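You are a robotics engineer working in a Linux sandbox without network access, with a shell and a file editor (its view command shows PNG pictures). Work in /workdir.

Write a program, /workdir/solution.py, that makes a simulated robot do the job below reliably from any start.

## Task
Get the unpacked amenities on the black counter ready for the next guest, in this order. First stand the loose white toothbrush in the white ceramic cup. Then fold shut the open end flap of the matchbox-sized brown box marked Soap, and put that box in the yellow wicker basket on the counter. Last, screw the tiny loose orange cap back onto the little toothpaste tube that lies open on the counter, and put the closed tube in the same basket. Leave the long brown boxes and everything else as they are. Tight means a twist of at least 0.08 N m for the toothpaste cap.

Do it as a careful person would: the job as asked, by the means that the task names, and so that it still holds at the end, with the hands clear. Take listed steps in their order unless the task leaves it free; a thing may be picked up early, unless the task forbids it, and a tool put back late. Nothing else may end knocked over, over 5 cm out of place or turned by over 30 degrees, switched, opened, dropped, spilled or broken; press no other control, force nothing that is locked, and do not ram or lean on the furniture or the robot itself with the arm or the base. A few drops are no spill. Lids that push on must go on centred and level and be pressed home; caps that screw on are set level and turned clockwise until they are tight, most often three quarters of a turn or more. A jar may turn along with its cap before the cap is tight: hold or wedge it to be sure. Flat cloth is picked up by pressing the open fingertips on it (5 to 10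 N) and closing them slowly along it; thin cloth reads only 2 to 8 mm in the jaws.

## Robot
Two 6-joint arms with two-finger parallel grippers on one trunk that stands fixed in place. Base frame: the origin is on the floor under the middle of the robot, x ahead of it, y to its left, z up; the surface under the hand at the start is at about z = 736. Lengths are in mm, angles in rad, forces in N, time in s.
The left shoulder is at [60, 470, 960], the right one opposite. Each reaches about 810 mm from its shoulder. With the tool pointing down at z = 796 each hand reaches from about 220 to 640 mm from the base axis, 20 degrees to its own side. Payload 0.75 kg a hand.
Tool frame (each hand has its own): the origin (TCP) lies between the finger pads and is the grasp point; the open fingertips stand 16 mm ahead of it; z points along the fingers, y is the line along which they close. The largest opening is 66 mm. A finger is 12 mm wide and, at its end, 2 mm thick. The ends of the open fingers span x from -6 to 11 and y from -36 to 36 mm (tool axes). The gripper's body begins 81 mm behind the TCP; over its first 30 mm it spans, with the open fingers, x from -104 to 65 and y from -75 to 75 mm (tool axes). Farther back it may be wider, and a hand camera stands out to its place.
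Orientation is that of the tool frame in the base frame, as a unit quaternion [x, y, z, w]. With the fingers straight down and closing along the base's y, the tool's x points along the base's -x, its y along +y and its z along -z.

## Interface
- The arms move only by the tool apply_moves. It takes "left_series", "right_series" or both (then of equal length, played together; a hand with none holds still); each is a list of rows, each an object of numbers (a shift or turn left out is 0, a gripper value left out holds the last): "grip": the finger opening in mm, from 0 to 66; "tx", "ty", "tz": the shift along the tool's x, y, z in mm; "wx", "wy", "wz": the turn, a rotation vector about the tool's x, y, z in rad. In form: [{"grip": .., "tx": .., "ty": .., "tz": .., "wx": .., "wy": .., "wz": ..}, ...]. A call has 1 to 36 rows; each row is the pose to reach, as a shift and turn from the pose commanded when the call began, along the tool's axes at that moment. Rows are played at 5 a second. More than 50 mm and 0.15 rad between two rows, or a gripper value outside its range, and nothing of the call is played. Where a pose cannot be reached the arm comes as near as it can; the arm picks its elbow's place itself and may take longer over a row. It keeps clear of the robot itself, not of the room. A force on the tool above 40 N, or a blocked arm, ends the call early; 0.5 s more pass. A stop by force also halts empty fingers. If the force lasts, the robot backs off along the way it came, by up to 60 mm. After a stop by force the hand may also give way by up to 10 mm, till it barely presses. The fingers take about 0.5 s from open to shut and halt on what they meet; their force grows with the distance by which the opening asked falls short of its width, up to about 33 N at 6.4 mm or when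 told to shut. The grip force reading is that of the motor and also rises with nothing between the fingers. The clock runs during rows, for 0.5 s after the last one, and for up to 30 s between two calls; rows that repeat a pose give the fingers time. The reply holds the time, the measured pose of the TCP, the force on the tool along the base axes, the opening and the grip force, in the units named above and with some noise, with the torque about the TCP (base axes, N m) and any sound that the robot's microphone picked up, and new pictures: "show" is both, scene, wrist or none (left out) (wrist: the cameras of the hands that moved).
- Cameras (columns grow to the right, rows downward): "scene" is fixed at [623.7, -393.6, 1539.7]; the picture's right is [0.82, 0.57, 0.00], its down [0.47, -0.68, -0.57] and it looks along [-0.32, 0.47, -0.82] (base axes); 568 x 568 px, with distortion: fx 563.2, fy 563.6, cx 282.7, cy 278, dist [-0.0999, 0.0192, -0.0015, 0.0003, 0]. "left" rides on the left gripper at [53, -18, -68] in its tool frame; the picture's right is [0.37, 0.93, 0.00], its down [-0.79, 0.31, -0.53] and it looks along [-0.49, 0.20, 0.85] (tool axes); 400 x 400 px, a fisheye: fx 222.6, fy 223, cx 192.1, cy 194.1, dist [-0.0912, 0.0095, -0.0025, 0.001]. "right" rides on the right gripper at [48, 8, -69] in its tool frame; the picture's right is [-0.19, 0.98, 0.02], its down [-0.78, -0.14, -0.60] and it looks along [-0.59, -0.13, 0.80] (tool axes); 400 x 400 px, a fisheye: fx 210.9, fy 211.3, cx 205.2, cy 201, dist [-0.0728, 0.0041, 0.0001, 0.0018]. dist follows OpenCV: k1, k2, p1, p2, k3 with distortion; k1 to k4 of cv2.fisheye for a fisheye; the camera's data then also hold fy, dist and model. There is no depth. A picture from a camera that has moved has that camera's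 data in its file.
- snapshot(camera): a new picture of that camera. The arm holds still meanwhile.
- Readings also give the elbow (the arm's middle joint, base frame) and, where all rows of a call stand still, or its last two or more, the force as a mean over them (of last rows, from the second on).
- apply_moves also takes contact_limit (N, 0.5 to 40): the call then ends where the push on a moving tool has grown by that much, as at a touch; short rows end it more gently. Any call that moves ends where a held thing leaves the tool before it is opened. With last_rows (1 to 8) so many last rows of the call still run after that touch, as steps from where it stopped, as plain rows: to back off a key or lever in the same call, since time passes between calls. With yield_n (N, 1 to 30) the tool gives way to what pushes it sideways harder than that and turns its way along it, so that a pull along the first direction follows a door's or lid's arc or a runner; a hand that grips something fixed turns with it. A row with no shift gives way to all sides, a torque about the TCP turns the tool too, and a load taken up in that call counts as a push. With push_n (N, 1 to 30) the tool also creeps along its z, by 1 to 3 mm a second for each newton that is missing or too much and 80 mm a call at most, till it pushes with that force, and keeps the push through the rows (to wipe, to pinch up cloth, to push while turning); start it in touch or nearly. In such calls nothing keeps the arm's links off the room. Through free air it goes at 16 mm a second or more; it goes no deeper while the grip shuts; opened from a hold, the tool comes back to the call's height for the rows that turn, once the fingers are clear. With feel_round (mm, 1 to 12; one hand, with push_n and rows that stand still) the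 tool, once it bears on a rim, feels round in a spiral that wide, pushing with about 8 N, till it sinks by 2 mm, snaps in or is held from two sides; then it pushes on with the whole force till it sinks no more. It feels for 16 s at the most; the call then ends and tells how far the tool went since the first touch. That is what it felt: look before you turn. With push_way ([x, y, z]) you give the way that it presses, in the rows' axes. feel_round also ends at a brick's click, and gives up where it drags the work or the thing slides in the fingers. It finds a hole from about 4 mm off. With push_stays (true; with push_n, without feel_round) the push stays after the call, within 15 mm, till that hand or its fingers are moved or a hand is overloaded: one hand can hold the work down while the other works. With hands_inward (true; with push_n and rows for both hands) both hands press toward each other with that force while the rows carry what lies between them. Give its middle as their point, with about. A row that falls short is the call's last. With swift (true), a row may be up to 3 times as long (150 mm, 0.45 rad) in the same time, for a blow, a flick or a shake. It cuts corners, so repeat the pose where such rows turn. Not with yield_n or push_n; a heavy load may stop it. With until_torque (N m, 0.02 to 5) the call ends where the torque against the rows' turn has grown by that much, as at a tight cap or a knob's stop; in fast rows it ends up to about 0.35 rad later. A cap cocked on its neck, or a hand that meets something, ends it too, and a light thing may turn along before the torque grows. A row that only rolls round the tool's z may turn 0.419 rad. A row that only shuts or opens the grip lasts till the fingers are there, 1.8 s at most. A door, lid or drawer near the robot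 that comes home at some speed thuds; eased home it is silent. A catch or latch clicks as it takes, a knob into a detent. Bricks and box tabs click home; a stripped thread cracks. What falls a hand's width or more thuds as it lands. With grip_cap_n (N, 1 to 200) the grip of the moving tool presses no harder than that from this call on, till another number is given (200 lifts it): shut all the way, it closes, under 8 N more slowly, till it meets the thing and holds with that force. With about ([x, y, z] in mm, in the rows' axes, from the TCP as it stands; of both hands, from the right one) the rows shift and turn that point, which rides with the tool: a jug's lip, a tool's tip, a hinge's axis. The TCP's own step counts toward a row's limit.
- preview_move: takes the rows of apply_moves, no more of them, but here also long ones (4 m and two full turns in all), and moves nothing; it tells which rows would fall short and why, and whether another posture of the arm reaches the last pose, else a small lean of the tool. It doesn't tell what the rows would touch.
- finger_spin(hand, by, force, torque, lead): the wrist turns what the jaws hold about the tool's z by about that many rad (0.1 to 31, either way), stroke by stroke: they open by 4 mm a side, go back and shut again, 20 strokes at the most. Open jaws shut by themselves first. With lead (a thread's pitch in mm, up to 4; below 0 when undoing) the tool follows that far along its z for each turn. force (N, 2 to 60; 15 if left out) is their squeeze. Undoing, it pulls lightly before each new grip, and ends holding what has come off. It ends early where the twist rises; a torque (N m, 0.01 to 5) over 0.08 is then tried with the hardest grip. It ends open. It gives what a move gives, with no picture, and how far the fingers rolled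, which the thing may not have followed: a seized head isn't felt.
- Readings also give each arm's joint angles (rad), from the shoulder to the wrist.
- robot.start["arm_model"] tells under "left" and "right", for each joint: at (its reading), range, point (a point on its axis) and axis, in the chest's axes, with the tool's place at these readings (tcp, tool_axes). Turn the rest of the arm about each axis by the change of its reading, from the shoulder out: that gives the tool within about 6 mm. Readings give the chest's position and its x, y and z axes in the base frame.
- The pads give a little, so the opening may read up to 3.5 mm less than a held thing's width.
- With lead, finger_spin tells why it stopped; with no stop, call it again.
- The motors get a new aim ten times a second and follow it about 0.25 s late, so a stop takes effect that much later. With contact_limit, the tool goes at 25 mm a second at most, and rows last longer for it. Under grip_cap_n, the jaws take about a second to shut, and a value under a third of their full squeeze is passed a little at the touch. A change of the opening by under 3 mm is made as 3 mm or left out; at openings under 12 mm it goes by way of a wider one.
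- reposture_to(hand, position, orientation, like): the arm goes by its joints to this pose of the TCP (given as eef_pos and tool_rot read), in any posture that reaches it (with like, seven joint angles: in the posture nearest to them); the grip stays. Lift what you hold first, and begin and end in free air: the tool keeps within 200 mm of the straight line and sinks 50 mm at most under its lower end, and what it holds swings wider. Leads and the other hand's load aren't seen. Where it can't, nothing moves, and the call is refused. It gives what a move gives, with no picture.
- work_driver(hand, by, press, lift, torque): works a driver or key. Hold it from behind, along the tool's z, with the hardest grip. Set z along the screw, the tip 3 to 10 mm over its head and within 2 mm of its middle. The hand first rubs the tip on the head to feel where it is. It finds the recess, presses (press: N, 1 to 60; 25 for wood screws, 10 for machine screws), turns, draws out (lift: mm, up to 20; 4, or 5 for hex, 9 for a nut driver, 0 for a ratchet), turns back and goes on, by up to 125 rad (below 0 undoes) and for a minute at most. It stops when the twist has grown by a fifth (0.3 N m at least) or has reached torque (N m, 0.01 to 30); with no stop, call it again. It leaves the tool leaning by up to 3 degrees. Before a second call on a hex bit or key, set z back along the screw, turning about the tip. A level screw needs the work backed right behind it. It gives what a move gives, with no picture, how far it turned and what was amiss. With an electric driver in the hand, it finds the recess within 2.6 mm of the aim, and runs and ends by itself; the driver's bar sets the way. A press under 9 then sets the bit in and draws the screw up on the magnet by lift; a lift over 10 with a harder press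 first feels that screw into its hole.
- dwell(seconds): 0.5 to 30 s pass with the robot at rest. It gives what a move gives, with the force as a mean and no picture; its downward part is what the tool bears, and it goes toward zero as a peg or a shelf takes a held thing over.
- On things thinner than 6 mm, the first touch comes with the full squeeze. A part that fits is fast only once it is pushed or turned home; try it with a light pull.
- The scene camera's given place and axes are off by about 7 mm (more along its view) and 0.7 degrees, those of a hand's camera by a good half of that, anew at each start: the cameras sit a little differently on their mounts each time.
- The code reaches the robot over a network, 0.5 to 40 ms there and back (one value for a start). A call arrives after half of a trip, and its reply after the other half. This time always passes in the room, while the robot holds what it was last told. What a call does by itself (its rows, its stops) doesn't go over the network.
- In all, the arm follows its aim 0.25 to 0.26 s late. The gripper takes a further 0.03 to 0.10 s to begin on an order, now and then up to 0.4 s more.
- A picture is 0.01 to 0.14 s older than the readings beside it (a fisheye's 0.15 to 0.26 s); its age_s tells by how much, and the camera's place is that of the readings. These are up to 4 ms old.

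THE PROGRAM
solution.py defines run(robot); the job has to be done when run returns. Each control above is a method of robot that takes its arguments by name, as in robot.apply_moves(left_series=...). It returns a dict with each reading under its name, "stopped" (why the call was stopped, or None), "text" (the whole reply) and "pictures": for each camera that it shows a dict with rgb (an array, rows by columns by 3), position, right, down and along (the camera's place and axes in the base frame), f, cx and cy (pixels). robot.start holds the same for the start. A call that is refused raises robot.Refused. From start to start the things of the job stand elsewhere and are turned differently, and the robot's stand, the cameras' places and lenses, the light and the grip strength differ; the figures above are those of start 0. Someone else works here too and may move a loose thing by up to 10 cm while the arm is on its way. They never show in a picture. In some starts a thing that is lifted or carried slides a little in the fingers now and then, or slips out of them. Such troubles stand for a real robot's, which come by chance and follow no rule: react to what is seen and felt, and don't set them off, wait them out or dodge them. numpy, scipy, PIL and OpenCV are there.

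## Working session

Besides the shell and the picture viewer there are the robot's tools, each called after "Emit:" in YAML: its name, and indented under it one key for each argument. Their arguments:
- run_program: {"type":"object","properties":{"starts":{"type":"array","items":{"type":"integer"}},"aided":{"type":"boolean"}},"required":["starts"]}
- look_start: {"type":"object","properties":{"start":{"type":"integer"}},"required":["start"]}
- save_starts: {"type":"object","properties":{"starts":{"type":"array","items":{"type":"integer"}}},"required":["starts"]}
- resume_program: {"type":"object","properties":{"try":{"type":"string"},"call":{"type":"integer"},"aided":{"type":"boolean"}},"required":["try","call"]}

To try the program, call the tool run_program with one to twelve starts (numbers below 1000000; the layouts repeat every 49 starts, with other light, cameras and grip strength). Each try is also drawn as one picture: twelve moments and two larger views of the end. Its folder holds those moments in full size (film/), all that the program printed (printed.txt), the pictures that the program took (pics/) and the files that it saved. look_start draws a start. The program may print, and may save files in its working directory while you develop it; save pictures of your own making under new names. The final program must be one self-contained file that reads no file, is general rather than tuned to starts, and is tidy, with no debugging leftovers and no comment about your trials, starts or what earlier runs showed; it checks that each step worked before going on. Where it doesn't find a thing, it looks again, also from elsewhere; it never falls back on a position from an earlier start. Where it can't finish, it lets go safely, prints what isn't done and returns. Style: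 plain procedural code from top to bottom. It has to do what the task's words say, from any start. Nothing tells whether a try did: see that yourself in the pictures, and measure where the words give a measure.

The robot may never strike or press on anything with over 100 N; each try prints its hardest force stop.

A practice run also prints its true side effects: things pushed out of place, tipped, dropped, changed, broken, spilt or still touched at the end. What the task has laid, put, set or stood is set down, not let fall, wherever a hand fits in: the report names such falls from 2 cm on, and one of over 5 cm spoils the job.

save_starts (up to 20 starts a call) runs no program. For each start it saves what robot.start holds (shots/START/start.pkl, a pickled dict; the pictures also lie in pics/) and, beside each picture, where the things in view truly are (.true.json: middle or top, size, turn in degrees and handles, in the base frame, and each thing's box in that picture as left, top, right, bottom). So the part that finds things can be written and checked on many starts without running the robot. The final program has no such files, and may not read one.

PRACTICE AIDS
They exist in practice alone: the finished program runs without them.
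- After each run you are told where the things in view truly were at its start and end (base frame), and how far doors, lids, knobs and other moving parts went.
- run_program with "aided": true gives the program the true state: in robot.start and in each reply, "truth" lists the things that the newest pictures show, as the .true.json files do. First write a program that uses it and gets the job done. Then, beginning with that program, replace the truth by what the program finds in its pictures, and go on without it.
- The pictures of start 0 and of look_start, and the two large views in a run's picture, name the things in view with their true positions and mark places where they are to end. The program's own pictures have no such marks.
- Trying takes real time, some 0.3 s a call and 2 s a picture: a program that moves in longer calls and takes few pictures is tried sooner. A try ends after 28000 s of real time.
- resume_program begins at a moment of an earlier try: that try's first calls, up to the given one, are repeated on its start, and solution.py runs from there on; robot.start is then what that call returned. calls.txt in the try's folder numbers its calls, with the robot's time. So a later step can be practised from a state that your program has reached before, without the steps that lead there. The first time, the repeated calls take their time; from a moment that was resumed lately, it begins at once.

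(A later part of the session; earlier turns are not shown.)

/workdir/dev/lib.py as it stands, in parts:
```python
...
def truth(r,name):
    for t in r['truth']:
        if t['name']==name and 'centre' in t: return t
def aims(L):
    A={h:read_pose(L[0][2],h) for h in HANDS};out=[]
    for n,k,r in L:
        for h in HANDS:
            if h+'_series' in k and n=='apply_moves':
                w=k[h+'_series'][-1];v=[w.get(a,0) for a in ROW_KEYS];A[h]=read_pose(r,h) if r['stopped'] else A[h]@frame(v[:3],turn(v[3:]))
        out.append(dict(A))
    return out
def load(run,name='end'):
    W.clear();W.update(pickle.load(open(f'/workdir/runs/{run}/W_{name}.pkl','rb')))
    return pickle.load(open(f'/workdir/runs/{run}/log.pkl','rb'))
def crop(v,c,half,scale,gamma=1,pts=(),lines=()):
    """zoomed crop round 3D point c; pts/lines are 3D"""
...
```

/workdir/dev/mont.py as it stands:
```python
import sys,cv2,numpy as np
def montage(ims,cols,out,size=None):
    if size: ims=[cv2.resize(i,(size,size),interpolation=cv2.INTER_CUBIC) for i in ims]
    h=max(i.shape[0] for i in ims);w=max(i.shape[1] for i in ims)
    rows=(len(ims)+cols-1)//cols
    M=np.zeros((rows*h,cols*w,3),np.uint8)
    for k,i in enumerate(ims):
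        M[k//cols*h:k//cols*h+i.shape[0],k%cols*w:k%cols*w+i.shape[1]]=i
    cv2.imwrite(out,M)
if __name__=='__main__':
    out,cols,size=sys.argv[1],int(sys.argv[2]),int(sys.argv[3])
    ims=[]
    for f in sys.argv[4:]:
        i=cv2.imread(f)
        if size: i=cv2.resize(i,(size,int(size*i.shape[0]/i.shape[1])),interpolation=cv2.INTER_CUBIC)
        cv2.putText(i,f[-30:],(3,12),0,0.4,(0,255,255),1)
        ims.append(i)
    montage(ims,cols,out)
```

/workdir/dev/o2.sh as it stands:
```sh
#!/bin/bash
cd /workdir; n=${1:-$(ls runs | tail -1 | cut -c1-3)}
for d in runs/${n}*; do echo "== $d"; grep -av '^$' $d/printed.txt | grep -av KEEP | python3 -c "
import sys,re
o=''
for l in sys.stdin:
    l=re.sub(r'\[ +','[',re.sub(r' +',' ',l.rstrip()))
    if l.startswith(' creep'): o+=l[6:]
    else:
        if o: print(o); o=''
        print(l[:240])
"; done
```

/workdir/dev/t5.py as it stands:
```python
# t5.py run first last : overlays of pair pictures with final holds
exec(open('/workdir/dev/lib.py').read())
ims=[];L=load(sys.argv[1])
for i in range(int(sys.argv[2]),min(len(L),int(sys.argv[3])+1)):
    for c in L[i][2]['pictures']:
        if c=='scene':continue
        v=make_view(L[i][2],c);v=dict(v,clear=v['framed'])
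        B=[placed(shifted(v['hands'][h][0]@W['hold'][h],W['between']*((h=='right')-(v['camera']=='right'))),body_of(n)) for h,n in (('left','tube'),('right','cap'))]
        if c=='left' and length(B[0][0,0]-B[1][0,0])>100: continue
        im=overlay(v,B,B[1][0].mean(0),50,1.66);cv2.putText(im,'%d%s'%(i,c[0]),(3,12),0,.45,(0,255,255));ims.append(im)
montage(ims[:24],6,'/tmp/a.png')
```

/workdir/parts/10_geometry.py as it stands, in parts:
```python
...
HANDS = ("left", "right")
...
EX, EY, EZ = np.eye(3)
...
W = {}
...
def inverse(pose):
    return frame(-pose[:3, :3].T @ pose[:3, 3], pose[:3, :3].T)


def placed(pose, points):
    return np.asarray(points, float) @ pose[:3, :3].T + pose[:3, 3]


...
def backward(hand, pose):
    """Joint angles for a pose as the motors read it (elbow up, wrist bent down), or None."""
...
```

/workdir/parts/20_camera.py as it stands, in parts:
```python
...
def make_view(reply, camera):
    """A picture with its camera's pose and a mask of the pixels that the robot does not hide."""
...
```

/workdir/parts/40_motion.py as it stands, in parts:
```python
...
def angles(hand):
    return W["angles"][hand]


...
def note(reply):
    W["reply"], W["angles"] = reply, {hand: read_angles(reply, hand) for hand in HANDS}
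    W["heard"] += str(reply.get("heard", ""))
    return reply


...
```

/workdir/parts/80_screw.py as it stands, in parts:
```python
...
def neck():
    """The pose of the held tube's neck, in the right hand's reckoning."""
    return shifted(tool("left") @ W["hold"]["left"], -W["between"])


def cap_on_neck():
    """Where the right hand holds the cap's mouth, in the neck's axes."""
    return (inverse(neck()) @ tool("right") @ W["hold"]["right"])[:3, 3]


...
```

```bash
cd /workdir && cat > dev/pk.py <<'E'
exec(open('/workdir/dev/lib.py').read())
L=load(sys.argv[1]);A=aims(L)
for i in range(int(sys.argv[2]),int(sys.argv[3])+1):
    W['heard']='';note(L[i][2]);n=neck()
    if i==int(sys.argv[2]): n0=n;q0=angles('right')
    print(i,cap_on_neck().round(1),'L',(inverse(n0)@n)[:3,3].round(1),'q',((angles('right')-q0)*1e3).astype(int)[:5],'u-q',((backward('right',A[i]['right'])-angles('right'))*1e3).astype(int)[:5],'F%.0f'%(n[:3,2]@L[i][2]['right_wrist_force']))
E
python3 dev/pk.py 037_start12 110 122 | tr -s ' '; python3 dev/pk.py 037_start16 116 136 | tr -s ' '; dev/o2.sh 037_start16 | grep fit | head -7; python3 dev/t5.py 037_start16 108 127
```

```text
110 [3. 0.1 8.2] L [0. 0. 0.] q [0 0 0 0 0] u-q [ -1 -30 11 5 0] F-15
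111 [3. 0.1 8.2] L [0. 0. 0.] q [0 0 0 0 0] u-q [ -1 -30 11 5 0] F-15
112 [ 1.2 -1.5 4.6] L [0. 0. 0.] q [ 12 0 -11 -14 -20] u-q [ 2 -22 -7 1 -5] F-2
113 [-2.5 0.2 3.6] L [0. 0. 0.] q [ 14 0 -22 -20 -24] u-q [ 0 -19 -4 0 -2] F-1
114 [-3.1 0.4 3.5] L [ 0. -0. 0.1] q [ 14 0 -23 -20 -24] u-q [ 1 -15 -3 5 -2] F0
115 [-3.7 0.5 3.4] L [ 0. -0. 0.1] q [ 14 0 -23 -16 -24] u-q [ 1 -11 -3 7 -2] F1
116 [-4.7 0.9 3.2] L [ 0. -0. 0.1] q [ 15 0 -24 -11 -24] u-q [ 2 -7 -2 8 -1] F2
117 [-5.3 1.5 3.2] L [ 0. -0. 0.1] q [ 15 0 -24 -6 -24] u-q [ 3 -3 -1 10 -1] F1
118 [-6.4 0.6 2.5] L [ 0. -0. 0.1] q [ 18 0 -23 4 -24] u-q [2 0 0 7 0] F1
119 [-6.7 0.9 2.5] L [ 0. -0. 0.1] q [ 18 0 -23 6 -24] u-q [ 3 3 0 11 0] F5
120 [-7.5 1.4 2.2] L [ 0. -0. 0.1] q [ 18 0 -24 14 -24] u-q [ 3 6 2 10 0] F8
121 [-8.4 0.8 1.7] L [ 0. -0. 0.1] q [ 21 0 -24 19 -24] u-q [ 3 9 4 13 0] F6
122 [-8.9 1.2 1.7] L [ 0. -0. 0.1] q [ 21 0 -24 25 -24] u-q [ 4 12 5 14 1] F7
116 [ 6.3 -3. 11.3] L [0. 0. 0.] q [0 0 0 0 0] u-q [ -3 -26 7 8 4] F-13
117 [ 3.1 -0.6 8.1] L [0. 0. 0.] q [ 3 8 -20 -9 -5] u-q [ 4 11 -1 12 -6] F12
118 [ 4.3 -1.3 6.9] L [0. 0. 0.] q [ 5 11 -20 -5 -5] u-q [ 4 11 0 14 -6] F11
119 [ 5.4 -1.4 6.1] L [0. 0. 0.] q [ 5 14 -20 -2 -5] u-q [ 5 11 -2 14 -7] F9
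120 [ 5.8 -1.7 5.2] L [0. 0. 0.] q [ 6 17 -22 -1 -5] u-q [ 5 11 -4 13 -8] F12
121 [ 4.9 -1.9 4. ] L [0. 0. 0.] q [ 9 19 -27 -2 -7] u-q [ 4 10 -5 11 -8] F11
122 [ 3.7 -0.2 3.1] L [0. 0. 0.] q [ 8 23 -35 -4 -7] u-q [ 6 9 -1 11 -9] F12
123 [ 4. -0.6 2.8] L [ 0.4 0. -0.4] q [ 10 24 -34 0 -9] u-q [ 6 10 -1 13 -8] F12
124 [ 4. -0.6 2.6] L [ 0.4 0.1 -0.4] q [ 10 25 -35 0 -9] u-q [ 8 12 -2 17 -9] F11
125 [ 4.3 -0.8 2.9] L [ 1.1 0.7 -1.7] q [ 11 28 -35 8 -12] u-q [ 9 11 -3 11 -7] F14
126 [ 4.1 -0.9 2.7] L [ 1.1 1. -1.8] q [ 12 28 -35 11 -14] u-q [ 8 11 -2 8 -5] F13
127 [ 5.9 -0.8 11.5] L [ 1.3 0.4 -1.4] q [ -4 8 -17 -31 0] u-q [ -3 -27 9 4 6] F-15
128 [ 5.9 -0.8 11.5] L [ 1.3 0.4 -1.4] q [ -4 8 -17 -31 0] u-q [ -3 -27 9 4 6] F-15
129 [ 2.9 -0.5 7.9] L [ 1.3 0.4 -1.4] q [ 2 12 -38 -61 -11] u-q [ 4 13 -6 7 -6] F11
130 [ 2.6 -0.6 6.1] L [ 1.3 0.4 -1.4] q [ 5 17 -44 -61 -12] u-q [ 3 11 -2 9 -6] F12
131 [ 4.1 -0.2 4.9] L [ 1.3 0.4 -1.4] q [ 5 22 -47 -61 -12] u-q [ 5 9 -1 11 -6] F11
132 [ 3.9 -0.8 4.2] L [ 1.3 0.4 -1.4] q [ 7 23 -48 -61 -14] u-q [ 5 9 -3 11 -6] F12
133 [ 3.9 -1.2 3.6] L [ 1.3 0.4 -1.4] q [ 8 24 -49 -61 -16] u-q [ 5 11 -6 10 -6] F11
134 [ 2.3 -0.4 2.9] L [ 1.2 0.5 -1.5] q [ 10 25 -55 -63 -18] u-q [ 5 11 -5 10 -5] F16
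135 [ 2.1 -0.3 2.9] L [ 1.3 0.8 -1.8] q [ 10 26 -57 -63 -19] u-q [ 6 13 -5 12 -5] F16
136 [1.5 0.2 2.4] L [ 2. 0.8 -2.3] q [ 10 30 -62 -63 -19] u-q [ 7 13 -2 16 -5] F17
 fit [-0.7 -0.3 1.7 1.2 0.3 -0.9 -0. 2.1 5.9 -1.4 -2.4 1.9] [0.8 0.97 0.9 0.91]
 fit [-0. -0.1 -0.1 0.2 -0.4 -0.3 -0.1 -0. 0.7 -0.2 -0.3 -0.3] [0.79 0.96 0.81 0.89]
 fit [-0. 0.1 -0. -0.1 -0.1 0.1 0.2 -0.3 -0.2 0.2 0.3 -0.4] [0.83 0.57 0.94 0.89]
 fit [-0.1 0. -0. -0.1 -0.3 -0.1 -0. -0. -0.1 -0. 0. 0. ] [0.82 0.69 0.8 0.81]
 fit [0.2 0.1 -0.3 -0.4 -0.4 -0.3 -0. 0.2 -0.1 -0.1 0.1 0.1] [0.85 0.61 0.7 0.7 ]
 fit [-0.4 -0.1 -0. -0.2 -0.8 -0. -0. -0.2 -0. -0.1 -0.3 -0.1] [0.78 0.62 0.86 0.92]
 fit [0.2 0.1 -0.3 0.6 0.2 -0.2 0. -0. -0.1 0. 0. 0.1] [0.73 0.54 0.59 0.86]
```

View /tmp/a.png

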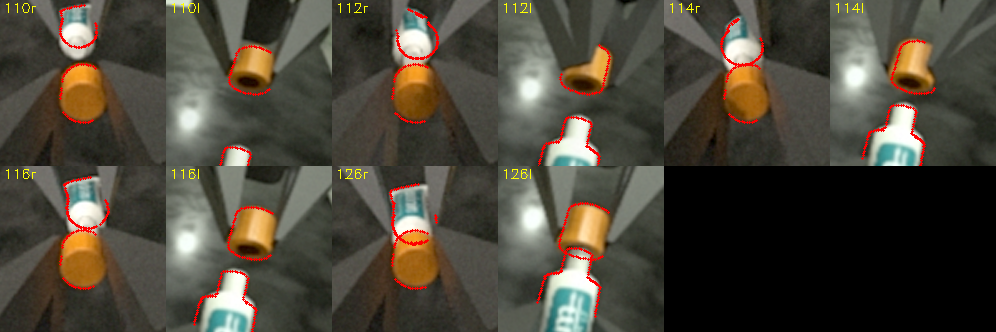

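```bash
cd /workdir && cat > /tmp/t.py <<'E'
exec(open('/workdir/dev/lib.py').read())
for run in sorted(os.listdir('runs')):
    if run[:3] not in ('028','033','037'): continue
    L=load(run);r=next(r for _,_,r in L if truth(r,'toothpaste tube') and truth(r,'toothpaste cap'))
    print(run,truth(r,'toothpaste tube')['size'],truth(r,'toothpaste cap')['size'],round(W['scale'],3),round(63*W['scale'],1))
ims=[]
for run,ii in (('037_start16',(110,116)),('033_start7',(61,67))):
    L=load(run)
    for i in ii:
      for c in HANDS:
        v=make_view(L[i][2],c);p=placed(v['hands']['right'][0]@W['hold']['right'],-EZ*(10 if i==ii[0] else 4))
        ims.append(crop(v,p,50,2.5,.9))
montage(ims,4,'/tmp/a.png')
E
python3 /tmp/t.py
```

```text
028_start14 [20.0, 14.0, 67.0] [12.0, 12.0, 11.0] 1.08 68.1
028_start3 [18.0, 12.0, 59.0] [10.0, 10.0, 10.0] 0.965 60.8
028_start4 [18.0, 13.0, 62.0] [11.0, 11.0, 11.0] 0.987 62.2
028_start6 [18.0, 12.0, 60.0] [11.0, 11.0, 10.0] 0.964 60.7
033_start2 [20.0, 13.0, 66.0] [12.0, 12.0, 11.0] 0.992 62.5
033_start7 [18.0, 12.0, 60.0] [11.0, 11.0, 10.0] 0.939 59.2
033_start8 [18.0, 12.0, 60.0] [11.0, 11.0, 10.0] 0.96 60.5
033_start9 [20.0, 14.0, 66.0] [12.0, 12.0, 11.0] 1.077 67.9
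037_start10 [18.0, 12.0, 61.0] [11.0, 11.0, 10.0] 0.998 62.9
037_start12 [19.0, 13.0, 65.0] [11.0, 11.0, 11.0] 1.041 65.6
037_start13 [19.0, 13.0, 65.0] [11.0, 11.0, 11.0] 1.029 64.8
037_start15 [19.0, 13.0, 65.0] [11.0, 11.0, 11.0] 1.046 65.9
037_start16 [19.0, 13.0, 65.0] [11.0, 11.0, 11.0] 1.043 65.7
037_start5 [18.0, 13.0, 62.0] [11.0, 11.0, 11.0] 0.997 62.8
```

View /tmp/a.png

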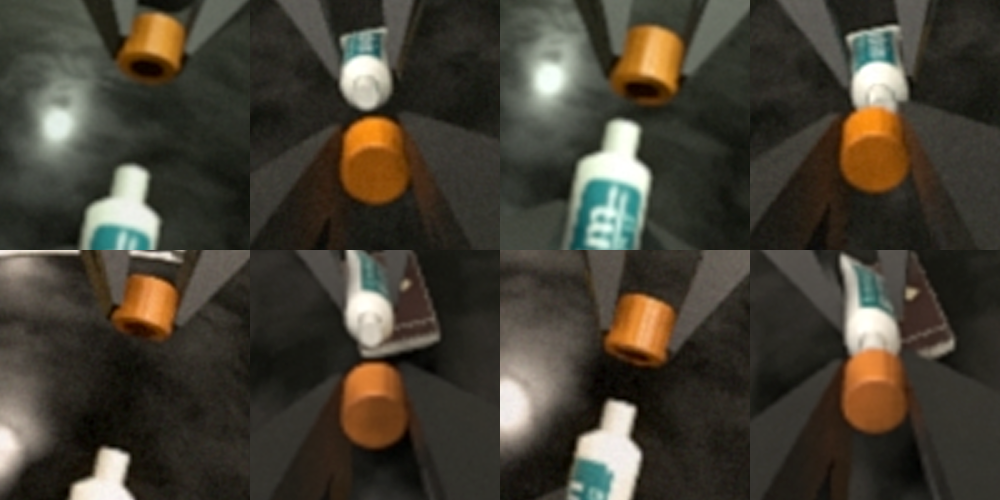

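```bash
cd /workdir && ls && wc -l parts/* && cat build.sh && cat dev/hook.py && cat parts/10_geometry.py parts/20_camera.py
```

```text
__pycache__
build.sh
dev
exp
parts
pics
runs
shots
solution.py
start0
  158 parts/10_geometry.py
   98 parts/20_camera.py
  121 parts/30_calib.py
  122 parts/40_motion.py
   75 parts/45_outline.py
  222 parts/50_vision.py
  182 parts/60_plan.py
  239 parts/70_handle.py
  181 parts/80_screw.py
   52 parts/85_job.py
 1450 total
#!/bin/bash
# usage: build.sh experiment.py  -> dev build of solution.py
cd /workdir; cat parts/[1-8]*.py "$@" dev/hook.py > solution.py; python3 -m py_compile solution.py
# ---- development only
import pickle, time, traceback
np.set_printoptions(suppress=True, linewidth=200, precision=2)
LOG = []
class Spy:
    def __init__(s, robot):
        s.r = robot; s.start = robot.start; s.Refused = robot.Refused; s.n = 0
        LOG.append(('start', {}, robot.start))
    def __getattr__(s, name):
        def call(**kw):
            r = getattr(s.r, name)(**kw); s.n += 1
            LOG.append((name, kw, r))
            extra = {k: v for k, v in r.items() if not k.startswith(('left_', 'right_', 'chest')) and k not in ('text', 'time_s', 'truth', 'pictures', 'stops so far') and 'joints allow' not in k and v}
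            if extra: print('  [%d]' % s.n, extra)
            return r
        return call
def say(*a):
    print('[%d t=%.0f]' % (W['robot'].n, W['reply'].get('time_s', -1)), *a)
def state(h):
    r = W['reply']
    return '%s p=%s F=%s T=%s op=%s/%s' % (h, tool(h)[:3, 3] - EZ * W['counter'], r[h + '_wrist_force'], r[h + '_wrist_torque'], r[h + '_opening'], r[h + '_grasp_force'])
def truth(name, r=None):
    for t in (r or W['reply']).get('truth', []):
        if t['name'] == name and 'centre' in t and ('flap' not in name or t['centre'][0] < 640 or t['now'] > 1): return t
def keep(name):
    pickle.dump({k: v for k, v in W.items() if k != 'robot'}, open('W_%s.pkl' % name, 'wb'))
    say('KEEP', name)
def restore(robot, path):
    W.clear(); W.update(pickle.load(open(path, 'rb'))); W['robot'] = robot; note(robot.start)
_run = run
def run(robot):
    try:
        _run(Spy(robot))
    except Exception:
        print(traceback.format_exc())
    finally:
        pickle.dump(LOG, open('log.pkl', 'wb'))
        keep('end')
        print('\n' * 2600)
def tc():
    a, b = truth('toothpaste tube'), truth('toothpaste cap')
    if a and b: return 'tube %s %s/%s cap %s %s/%s d=%.1f' % (a['centre'], a['yaw'], a['tilt'], b['centre'], b['yaw'], b['tilt'], length(np.subtract(a['centre'], b['centre'])))
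def rep(k):
    r = W['reply']; n = neck()[:3, 2]
    a, b = truth('toothpaste tube'), truth('toothpaste cap')
    say(k, cap_on_neck().round(1), 'q%.1f' % angles('right')[5], 'F%.0f' % (n @ r['right_wrist_force']), r['right_opening'], *['d=%.1f %d/%d' % (length(np.subtract(a['centre'], b['centre'])) - a['size'][2] / 2 - b['size'][2] / 2, a['tilt'], b['tilt'])] if a and b and r['pictures'] else [])
def resume(robot, pattern):
    import glob
    for f in sorted(glob.glob('/workdir/runs/' + pattern)):
        r = pickle.load(open(f, 'rb'))['reply']
        if abs(r['time_s'] - robot.start['time_s']) < 0.2 and length(np.subtract(r['right_eef_pos'], robot.start['right_eef_pos'])) < 1.5:
            return restore(robot, f)
    raise Exception('no state')
import itertools

import cv2
import numpy as np
from scipy.optimize import least_squares
from scipy.spatial.transform import Rotation

HANDS = ("left", "right")
OTHER = {"left": "right", "right": "left"}
SIDE = {"left": 1.0, "right": -1.0}
JOINTS = [0, 1, 3, 4, 5, 6]
EX, EY, EZ = np.eye(3)
TIP = 16.0

W = {}


class Trouble(Exception):
    """A step did not work out."""


# ---------------------------------------------------------------- geometry

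def unit(v):
    v = np.asarray(v, float)
    return v / (np.linalg.norm(v, axis=-1, keepdims=True) + 1e-12)


def length(v):
    return float(np.linalg.norm(v))


def turn(vector):
    return cv2.Rodrigues(np.array(vector, float))[0]


def turn_of(matrix):
    return Rotation.from_matrix(matrix).as_rotvec()


def heading(angle):
    return np.array([np.cos(angle), np.sin(angle), 0.0])


def frame(position=(0, 0, 0), axes=np.eye(3)):
    pose = np.eye(4)
    pose[:3, :3], pose[:3, 3] = axes, position
    return pose


def inverse(pose):
    return frame(-pose[:3, :3].T @ pose[:3, 3], pose[:3, :3].T)


def placed(pose, points):
    return np.asarray(points, float) @ pose[:3, :3].T + pose[:3, 3]


def shifted(pose, shift):
    return frame(pose[:3, 3] + shift, pose[:3, :3])


def nudged(pose, change):
    """The pose shifted by change[:3] and turned in place by change[3:] degrees."""
    return frame(pose[:3, 3] + change[:3], turn(np.radians(change[3:6])) @ pose[:3, :3])


def pointing_down(yaw, pitch=0.0, lean=0.0):
    """Tool axes with -x along the heading yaw and the fingers swung toward it by pitch."""
    return turn(EZ * yaw) @ turn(EX * lean) @ turn(-EY * pitch) @ np.diag([-1.0, 1.0, -1.0])


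# -------------------------------------------------------------- kinematics

def chain(arm, angles):
    pose = np.eye(4)
    for axis, point, angle in zip(arm["axes"], arm["points"], angles):
        spin = turn(axis * angle)
        pose = pose @ frame(point - spin @ point, spin)
    return pose


def read_arm(start, hand):
    """The arm's joint axes and tool pose with all joints at zero."""
    model = start["arm_model"][hand]
    chest = EZ * start["chest position"][2]
    given = {"axes": unit(np.array(model["axis"])[JOINTS]), "points": np.array(model["point"])[JOINTS] + chest}
    back = -np.array(model["at"])[JOINTS]
    links = [chain(given, back[:k]) for k in range(7)]
    tool = frame(model["tcp"] + chest, turn(turn_of(np.array(model["tool_axes"]).T)))
    return {"axes": np.array([links[k][:3, :3] @ given["axes"][k] for k in range(6)]),
            "points": np.array([placed(links[k], given["points"][k]) for k in range(6)]),
            "tool": links[6] @ tool, "range": np.array(model["range"])[JOINTS]}


def forward(hand, angles):
    return chain(W["arm"][hand], angles) @ W["arm"][hand]["tool"]


def angle_about(axis, a, b):
    return np.arctan2(axis @ np.cross(a, b), a @ b - (axis @ a) * (axis @ b))


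def backward(hand, pose):
    """Joint angles for a pose as the motors read it (elbow up, wrist bent down), or None."""
    arm = W["arm"][hand]
    axes, (_, shoulder, elbow, _, wrist, _) = arm["axes"], arm["points"]
    aim = pose
    for _ in range(2):
        whole = aim @ inverse(arm["tool"])
        reach = placed(whole, wrist) - shoulder
        upper, fore = elbow - shoulder, wrist - elbow
        bend = (reach @ reach - upper @ upper - fore @ fore) / (2 * length(upper) * length(fore))
        if abs(bend) >= 1:
            return None
        q = np.zeros(6)
        q[0] = angle_about(axes[0], np.cross(axes[1], EZ), reach)
        q[2] = np.arccos(bend) - angle_about(axes[2], upper, fore)
        q[1] = angle_about(axes[1], upper + turn(axes[2] * q[2]) @ fore, turn(-axes[0] * q[0]) @ reach)
        basis = np.column_stack([axes[3], axes[4], np.cross(axes[3], axes[4])])
        rest = basis.T @ chain(arm, q[:3])[:3, :3].T @ whole[:3, :3] @ basis
        q[3] = np.arctan2(rest[1, 0], -rest[2, 0])
        q[4] = np.arccos(np.clip(rest[0, 0], -1, 1))
        q[5] = np.arctan2(rest[0, 1], rest[0, 2]) * np.sign(axes[3] @ axes[5])
        aim = pose @ inverse(forward(hand, q)) @ aim
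    return q


def true_pose(hand, angles, errors=None):
    """Where the tool really is at these joint readings, by the calibrated errors."""
    errors = W["errors"][hand] if errors is None else errors
    return stand(hand, errors) @ forward(hand, angles + np.radians(errors[:6]))


def stand(hand, errors):
    shoulder = frame(W["arm"][hand]["points"][1])
    return nudged(shoulder, errors[12:18]) @ inverse(shoulder)


def angles_for(hand, pose):
    """The joint readings at which the tool really has this pose, or None."""
    errors = W["errors"][hand]
    q = backward(hand, inverse(stand(hand, errors)) @ pose)
    return None if q is None else q - np.radians(errors[:6])


def read_pose(reply, hand):
    return frame(reply[hand + "_eef_pos"], Rotation.from_quat(reply[hand + "_tool_rot"]).as_matrix())


def read_angles(reply, hand):
    """The joint readings, refined by the finer reading of the tool's position."""
    q = np.array(reply[hand + "_joint angles"])[JOINTS]
    position = forward(hand, q)[:3, 3]
    slopes = np.array([(forward(hand, q + step)[:3, 3] - position) * 1e4 for step in np.eye(6) * 1e-4]).T
    return q + np.linalg.pinv(slopes) @ (reply[hand + "_eef_pos"] - position)


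# ----------------------------------------------------------------- cameras

def blur(image, sigma):
    return cv2.GaussianBlur(image, (0, 0), sigma)


def lens(picture, points):
    """Pixels of points that are given in the camera's axes."""
    k = picture["dist"]
    x, y, z = points[..., 0], points[..., 1], points[..., 2]
    if picture["model"] == "fisheye":
        across = np.hypot(x, y) + 1e-9
        angle = np.arctan2(across, z)
        a2 = np.minimum(angle * angle, 2.0)
        scale = angle * (1 + a2 * (k[0] + a2 * (k[1] + a2 * (k[2] + a2 * k[3])))) / across
        u, v = x * scale, y * scale
    else:
        x, y = x / np.maximum(z, 1e-3), y / np.maximum(z, 1e-3)
        r2 = np.minimum(x * x + y * y, 1.0)
        scale = 1 + r2 * (k[0] + r2 * (k[1] + r2 * k[4]))
        u = x * scale + 2 * k[2] * x * y + k[3] * (r2 + 2 * x * x)
        v = y * scale + k[2] * (r2 + 2 * y * y) + 2 * k[3] * x * y
    return np.stack([u * picture["f"] + picture["cx"], v * picture["fy"] + picture["cy"]], -1)


def pixels(view, points):
    return lens(view["picture"], placed(inverse(view["pose"]), points))


def sample(image, at):
    at = np.asarray(at, np.float32)
    return cv2.remap(image, at[..., 0], at[..., 1], cv2.INTER_LINEAR)


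def on_level(pose, rays, height):
    """Where rays in a camera's axes meet a level plane."""
    ways = rays @ pose[:3, :3].T
    return pose[:3, 3] + ways * ((height - pose[2, 3]) / ways[..., 2:])


def finger_hulls(opening):
    sections = (((-8, 14), (-5, 8), 20), ((-22, 24), (-5, 40), -38), ((-22, 28), (-5, 40), -70))
    return [np.array([(x, side * (opening / 2 + y), z) for xs, ys, z in sections for x in xs for y in ys])
            for side in (-1, 1)]


def block(xs, ys, zs):
    return np.array(list(itertools.product(xs, ys, zs)), float)


def arm_hulls(reply, hand):
    """Convex pieces that cover an arm and its hand."""
    pose = true_pose(hand, read_angles(reply, hand))
    hulls = finger_hulls(reply[hand + "_opening"])
    hulls += [block((-35, 35), (-78, 78), (-75, -125)), block((-110, 72), (-35, 35), (-55, -140))]
    joints = [W["arm"][hand]["points"][1], reply[hand + "_elbow"], placed(pose, -200 * EZ), placed(pose, -120 * EZ)]
    cube = block(*[(-42, 42)] * 3)
    return [placed(pose, hull) for hull in hulls] + [np.vstack([cube + a, cube + b]) for a, b in zip(joints, joints[1:])]


def blank_out(view, mask, hull):
    ahead = placed(inverse(view["pose"]), hull)
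    ahead = ahead[ahead[:, 2] > 0]
    if len(ahead) > 2:
        cv2.fillConvexPoly(mask, cv2.convexHull(lens(view["picture"], ahead).astype(np.int32)), 0)


def camera_pose(view, errors=None):
    errors = W["errors"][view["camera"]] if errors is None else errors
    if view["camera"] == "scene":
        return nudged(view["given"], errors)
    return true_pose(view["camera"], view["angles"], errors) @ nudged(view["mount"], errors[6:12])


def make_view(reply, camera):
    """A picture with its camera's pose and a mask of the pixels that the robot does not hide."""
    picture = reply["pictures"][camera]
    axes = np.array([picture["right"], picture["down"], picture["along"]]).T
    view = {"camera": camera, "picture": picture, "given": frame(picture["position"], turn(turn_of(axes)))}
    free = np.ones(picture["rgb"].shape[:2], np.uint8)
    if camera in HANDS:
        view["angles"] = read_angles(reply, camera)
        view["mount"] = inverse(forward(camera, view["angles"])) @ view["given"]
        radius = lens(picture, np.array([0.82, 0.0, 0.57]))[0] - picture["cx"]
        free = cv2.circle(0 * free, (int(picture["cx"]), int(picture["cy"])), int(radius), 1, -1)
    view["pose"] = camera_pose(view)
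    view["hands"] = {hand: (true_pose(hand, read_angles(reply, hand)), reply[hand + "_opening"]) for hand in HANDS}
    hulls = {hand: arm_hulls(reply, hand) for hand in HANDS}
    view["framed"] = np.pad(free[2:-2, 2:-2], 2)
    view["clear"] = view["framed"].copy()
    for hull in [hull for hand in HANDS if hand != camera for hull in hulls[hand][2:]]:
        blank_out(view, view["clear"], hull)
    view["free"] = view["clear"].copy()
    for hull in hulls["left"][:2] + hulls["right"][:2]:
        blank_out(view, view["free"], hull)
    return view
```

```bash
cd /workdir && cat parts/30_calib.py parts/40_motion.py
```

```text
# ------------------------------- calibration on the counter's marble pattern

CELL = 1.5
GRID = np.stack(np.meshgrid(np.arange(180, 740, CELL), np.arange(-460, 460, CELL), indexing="ij"), -1)
ARM_SPREAD = np.array([1.5, 0.5, 0.5, 3, 3, 3, 4, 4, 5, 0.4, 0.4, 0.4, 1.5, 1.5, 1.5, 0.2, 0.2, 0.01])
SCENE_SPREAD = np.array([8, 8, 8, 0.6, 0.6, 0.6])


def pattern(view):
    """The bare counter's pattern as seen from straight above, and how well each cell is seen."""
    ground = np.dstack([GRID, np.full(GRID.shape[:2], W["counter"])])
    at = pixels(view, ground)
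    colour = sample(view["picture"]["rgb"].astype(np.float32), at)
    away = np.linalg.norm(ground - view["pose"][:3, 3], axis=2)
    above = view["pose"][2, 3] - W["counter"]
    coarse = away * away / above / view["picture"]["f"]
    bare = (sample(view["free"], at) > 0) & (coarse < 5) & (above > 0.3 * away)
    if bare.sum() < 100:
        return np.zeros(bare.shape, np.float32), np.zeros(bare.shape, np.float32)
    grey, soft = colour.mean(2), blur(colour, 1.0)
    tint = np.log((soft[..., 0] + 10) / (soft[..., 2] + 10))
    things = (grey > 2.6 * np.median(grey[bare]) + 10) | (np.abs(tint - np.median(tint[bare])) > 0.16)
    bare = (bare & (cv2.dilate(things.astype(np.uint8), np.ones((7, 7))) == 0)).astype(np.float32)

    def mean(values, sigma):
        return blur(values * bare, sigma) / (blur(bare, sigma) + 1e-3)

    shade = np.log(grey + 8)
    spots = mean(shade, 1.1) - mean(shade, 5)
    return spots * bare / (np.sqrt(mean(spots * spots, 6)) + 0.004), (bare / (1 + coarse ** 2)).astype(np.float32)


def mosaic(views):
    patterns = [pattern(view) for view in views]
    weight = sum(seen for _, seen in patterns)
    return sum(spots * seen for spots, seen in patterns) / (weight + 1e-6), weight


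def match_patches(view, chart, reach):
    """Finds patches of the chart in the view: their cell numbers and their rays in the camera's axes."""
    half = 16
    spots, seen = pattern(view)
    spots = np.pad(spots, reach)
    full = [cv2.blur((weight > 0.01).astype(np.float32), (2 * half + 1,) * 2) > 0.7 for weight in (seen, chart[1])]
    cells, places = [], []
    for i, j in itertools.product(*(range(half, n - half, half) for n in seen.shape)):
        if not (full[0][i, j] and full[1][i, j]):
            continue
        score = cv2.matchTemplate(spots[i - half:i + half + 1 + 2 * reach, j - half:j + half + 1 + 2 * reach],
                                  chart[0][i - half:i + half + 1, j - half:j + half + 1], cv2.TM_CCORR_NORMED)
        _, best, _, (b, a) = cv2.minMaxLoc(score)
        if best > 0.35 and 0 < min(a, b) and max(a, b) < 2 * reach:
            before, after = score[[a - 1, a], [b, b - 1]], score[[a + 1, a], [b, b + 1]]
            shift = np.array([a, b]) - reach + (after - before) / (2 * (2 * best - after - before) + 1e-9)
            cells.append(i * GRID.shape[1] + j)
            places.append([*(GRID[i, j] + shift * CELL), W["counter"]])
    return np.array(cells, int), placed(inverse(view["pose"]), np.reshape(places, (-1, 3)))


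def register(view, chart, reaches):
    """Moves the view's pose until its pattern lies on the chart, and keeps the matches that agree."""
    first, change = view["pose"], np.zeros(6)
    view["cells"] = np.zeros(0, int)
    for reach in reaches:
        cells, rays = match_patches(view, chart, reach)
        goals = GRID.reshape(-1, 2)[cells]

        def misses(x):
            return on_level(nudged(first, x), rays, W["counter"])[:, :2] - goals

        agree = np.ones(len(cells), bool)
        if reach > 10 and len(cells) >= 10:
            agree = cv2.estimateAffine2D(misses(change) + goals, goals, ransacReprojThreshold=4, maxIters=5000)[1].ravel() > 0
        if agree.sum() < 10:
            view["pose"] = first
            return False
        change = least_squares(lambda x: np.append(misses(x)[agree], x / [20, 20, 20, 5, 5, 5]), change,
                               loss="soft_l1", f_scale=0.7, max_nfev=15).x
        view["pose"] = nudged(first, change)
    agree = np.linalg.norm(misses(change), axis=1) < 1.8
    if agree.sum() < max(12, 0.5 * len(agree)):
        view["pose"] = first
        return False
    view["cells"], view["rays"] = cells[agree], rays[agree]
    return True


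def adjust(views):
    """Fits joint offsets, camera mounts and the counter's height so that all views agree."""
    views = [view for view in views if len(view["cells"])]
    _, spot, count = np.unique(np.concatenate([view["cells"] for view in views]), return_inverse=True, return_counts=True)
    spread = np.concatenate([ARM_SPREAD, ARM_SPREAD, SCENE_SPREAD])

    def split(x):
        return dict(zip(("left", "right", "scene"), np.split(x[1:], [len(ARM_SPREAD), 2 * len(ARM_SPREAD)])))

    def misses(x):
        errors = split(x)
        hits = np.concatenate([on_level(camera_pose(view, errors[view["camera"]]), view["rays"], x[0]) for view in views])
        apart = [hits[:, k] - (np.bincount(spot, hits[:, k]) / count)[spot] for k in (0, 1)]
        return np.concatenate([apart[0] / 3, apart[1] / 3, x[1:] / spread])

    guess = np.concatenate([[W["counter"]], W["errors"]["left"], W["errors"]["right"], W["errors"]["scene"]])
    fit = least_squares(misses, guess, x_scale=np.append(5, spread), max_nfev=12)
    W["counter"], W["errors"] = float(fit.x[0]), split(fit.x)
    return 3 * float(np.std(fit.fun[:-len(spread)]))


def calibrate(views):
    """Calibrates from the scene picture (the first view) and pictures of both hands."""
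    known = views[:1]
    for reaches in ((36, 8, 4), (14, 4), (4,)):
        chart = mosaic(known)
        known = [view for view in views if register(view, chart, reaches)]
        scatter = adjust(known)
        for view in views:
            view["pose"] = camera_pose(view)
    W["views"], W["chart"] = known, mosaic(known)
    return scatter


# ------------------------------------------------------------------ motion

STICTION = np.array([2.2, 17.5, 6.0, 1.8, 3.6, 2.3]) / 1000
ROW_KEYS = ("tx", "ty", "tz", "wx", "wy", "wz")


def angles(hand):
    return W["angles"][hand]


def tool(hand):
    return true_pose(hand, angles(hand))


def opening(hand):
    return W["reply"][hand + "_opening"]


def note(reply):
    W["reply"], W["angles"] = reply, {hand: read_angles(reply, hand) for hand in HANDS}
    W["heard"] += str(reply.get("heard", ""))
    return reply


def row_to(start, pose, grip):
    step = inverse(start) @ pose
    row = dict(zip(ROW_KEYS, map(float, [*step[:3, 3], *turn_of(step[:3, :3])])))
    if grip is not None:
        row["grip"] = float(grip)
    return row


def play(paths, grips=None, show="none", **options):
    """Sends the motors through lists of poses, one per hand, and returns the reason of a stop."""
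    count = max(map(len, paths.values()))
    paths = {hand: list(path) + [path[-1]] * (count - len(path)) for hand, path in paths.items()}
    for first in range(0, count, 20):
        rows = {hand + "_series": [row_to(W["aim"][hand], pose, (grips or {}).get(hand)) for pose in path[first:first + 20]]
                for hand, path in paths.items()}
        reply = note(W["robot"].apply_moves(show=show if first + 20 >= count else "none", **rows, **options))
        for hand, path in paths.items():
            W["aim"][hand] = read_pose(reply, hand) if reply["stopped"] else path[first:first + 20][-1]
        if reply["stopped"]:
            return reply["stopped"]
    return None


def follow(routes, grips=None, rest=4, free=True, **options):
    """Leads the joints through lists of angles, ahead of them by as much as their friction holds back."""
    paths, before = {}, {hand: angles(hand) for hand in routes}
    ways = {}
    for hand, route in routes.items():
        way, last, paths[hand] = np.zeros(6), before[hand], []
        for q in route:
            way = np.clip(way + (q - last) / 0.0015, -1, 1)
            paths[hand].append(forward(hand, q + W["sag"][hand] + STICTION * way))
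            last = q
        paths[hand] += paths[hand][-1:] * rest
        ways[hand] = way
    stop = play(paths, grips, **options)
    if free and not stop:
        for hand, route in routes.items():
            ahead = route[-1] + W["sag"][hand] + STICTION * ways[hand] - angles(hand)
            slid = (np.abs(angles(hand) - before[hand]) > 0.003) & (np.abs(ways[hand]) == 1)
            shown = np.where(slid, ahead - STICTION * ways[hand], np.clip(W["sag"][hand], ahead - STICTION, ahead + STICTION))
            W["sag"][hand] = np.clip(0.7 * W["sag"][hand] + 0.3 * shown, -0.03, 0.03)
    return stop


def small_steps(poses, step):
    return all(length(a[:3, 3] - b[:3, 3]) <= step and length(turn_of(a[:3, :3].T @ b[:3, :3])) <= 0.1
               for a, b in zip(poses, poses[1:]))


def swing_route(hand, goal, step=28):
    """Angles on the way to a pose, joint by joint."""
    start, end = angles(hand), angles_for(hand, goal)
    if end is None:
        raise Trouble("a pose is out of the %s arm's reach" % hand)
    for count in itertools.count(1):
        route = np.linspace(start, end, count + 1)
        if small_steps([forward(hand, q) for q in route], step):
            return list(route[1:])


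def line_route(hand, corners, step=12):
    """Angles on straight lines through poses."""
    route, start = [], tool(hand)
    for goal in corners:
        shift, spin = goal[:3, 3] - start[:3, 3], turn_of(goal[:3, :3] @ start[:3, :3].T)
        count = int(max(length(shift) / step, length(spin) / 0.09)) + 1
        route += [angles_for(hand, frame(start[:3, 3] + shift * k / count, turn(spin * k / count) @ start[:3, :3]))
                  for k in range(1, count + 1)]
        start = goal
    if any(q is None for q in route) or np.abs(np.diff([angles(hand)] + route, axis=0)).max() > 0.6:
        raise Trouble("a path is out of the %s arm's reach" % hand)
    return route


def check(stop):
    if stop:
        raise Trouble(stop)


def slide(hand, *corners, step=12, grip=None, **options):
    check(follow({hand: line_route(hand, corners, step)}, {hand: grip}, **options))


def set_grip(hand, width, force=200):
    check(play({hand: [W["aim"][hand]] * 3}, {hand: width}, grip_cap_n=force))


def last_views():
    return [make_view(W["reply"], camera) for camera in ("scene", *HANDS) if camera in W["reply"]["pictures"]]


def glance(show="both", hands=HANDS):
    """Pictures from where the cameras are."""
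    check(play({hand: [W["aim"][hand]] for hand in hands}, show=show))
    return last_views()
```

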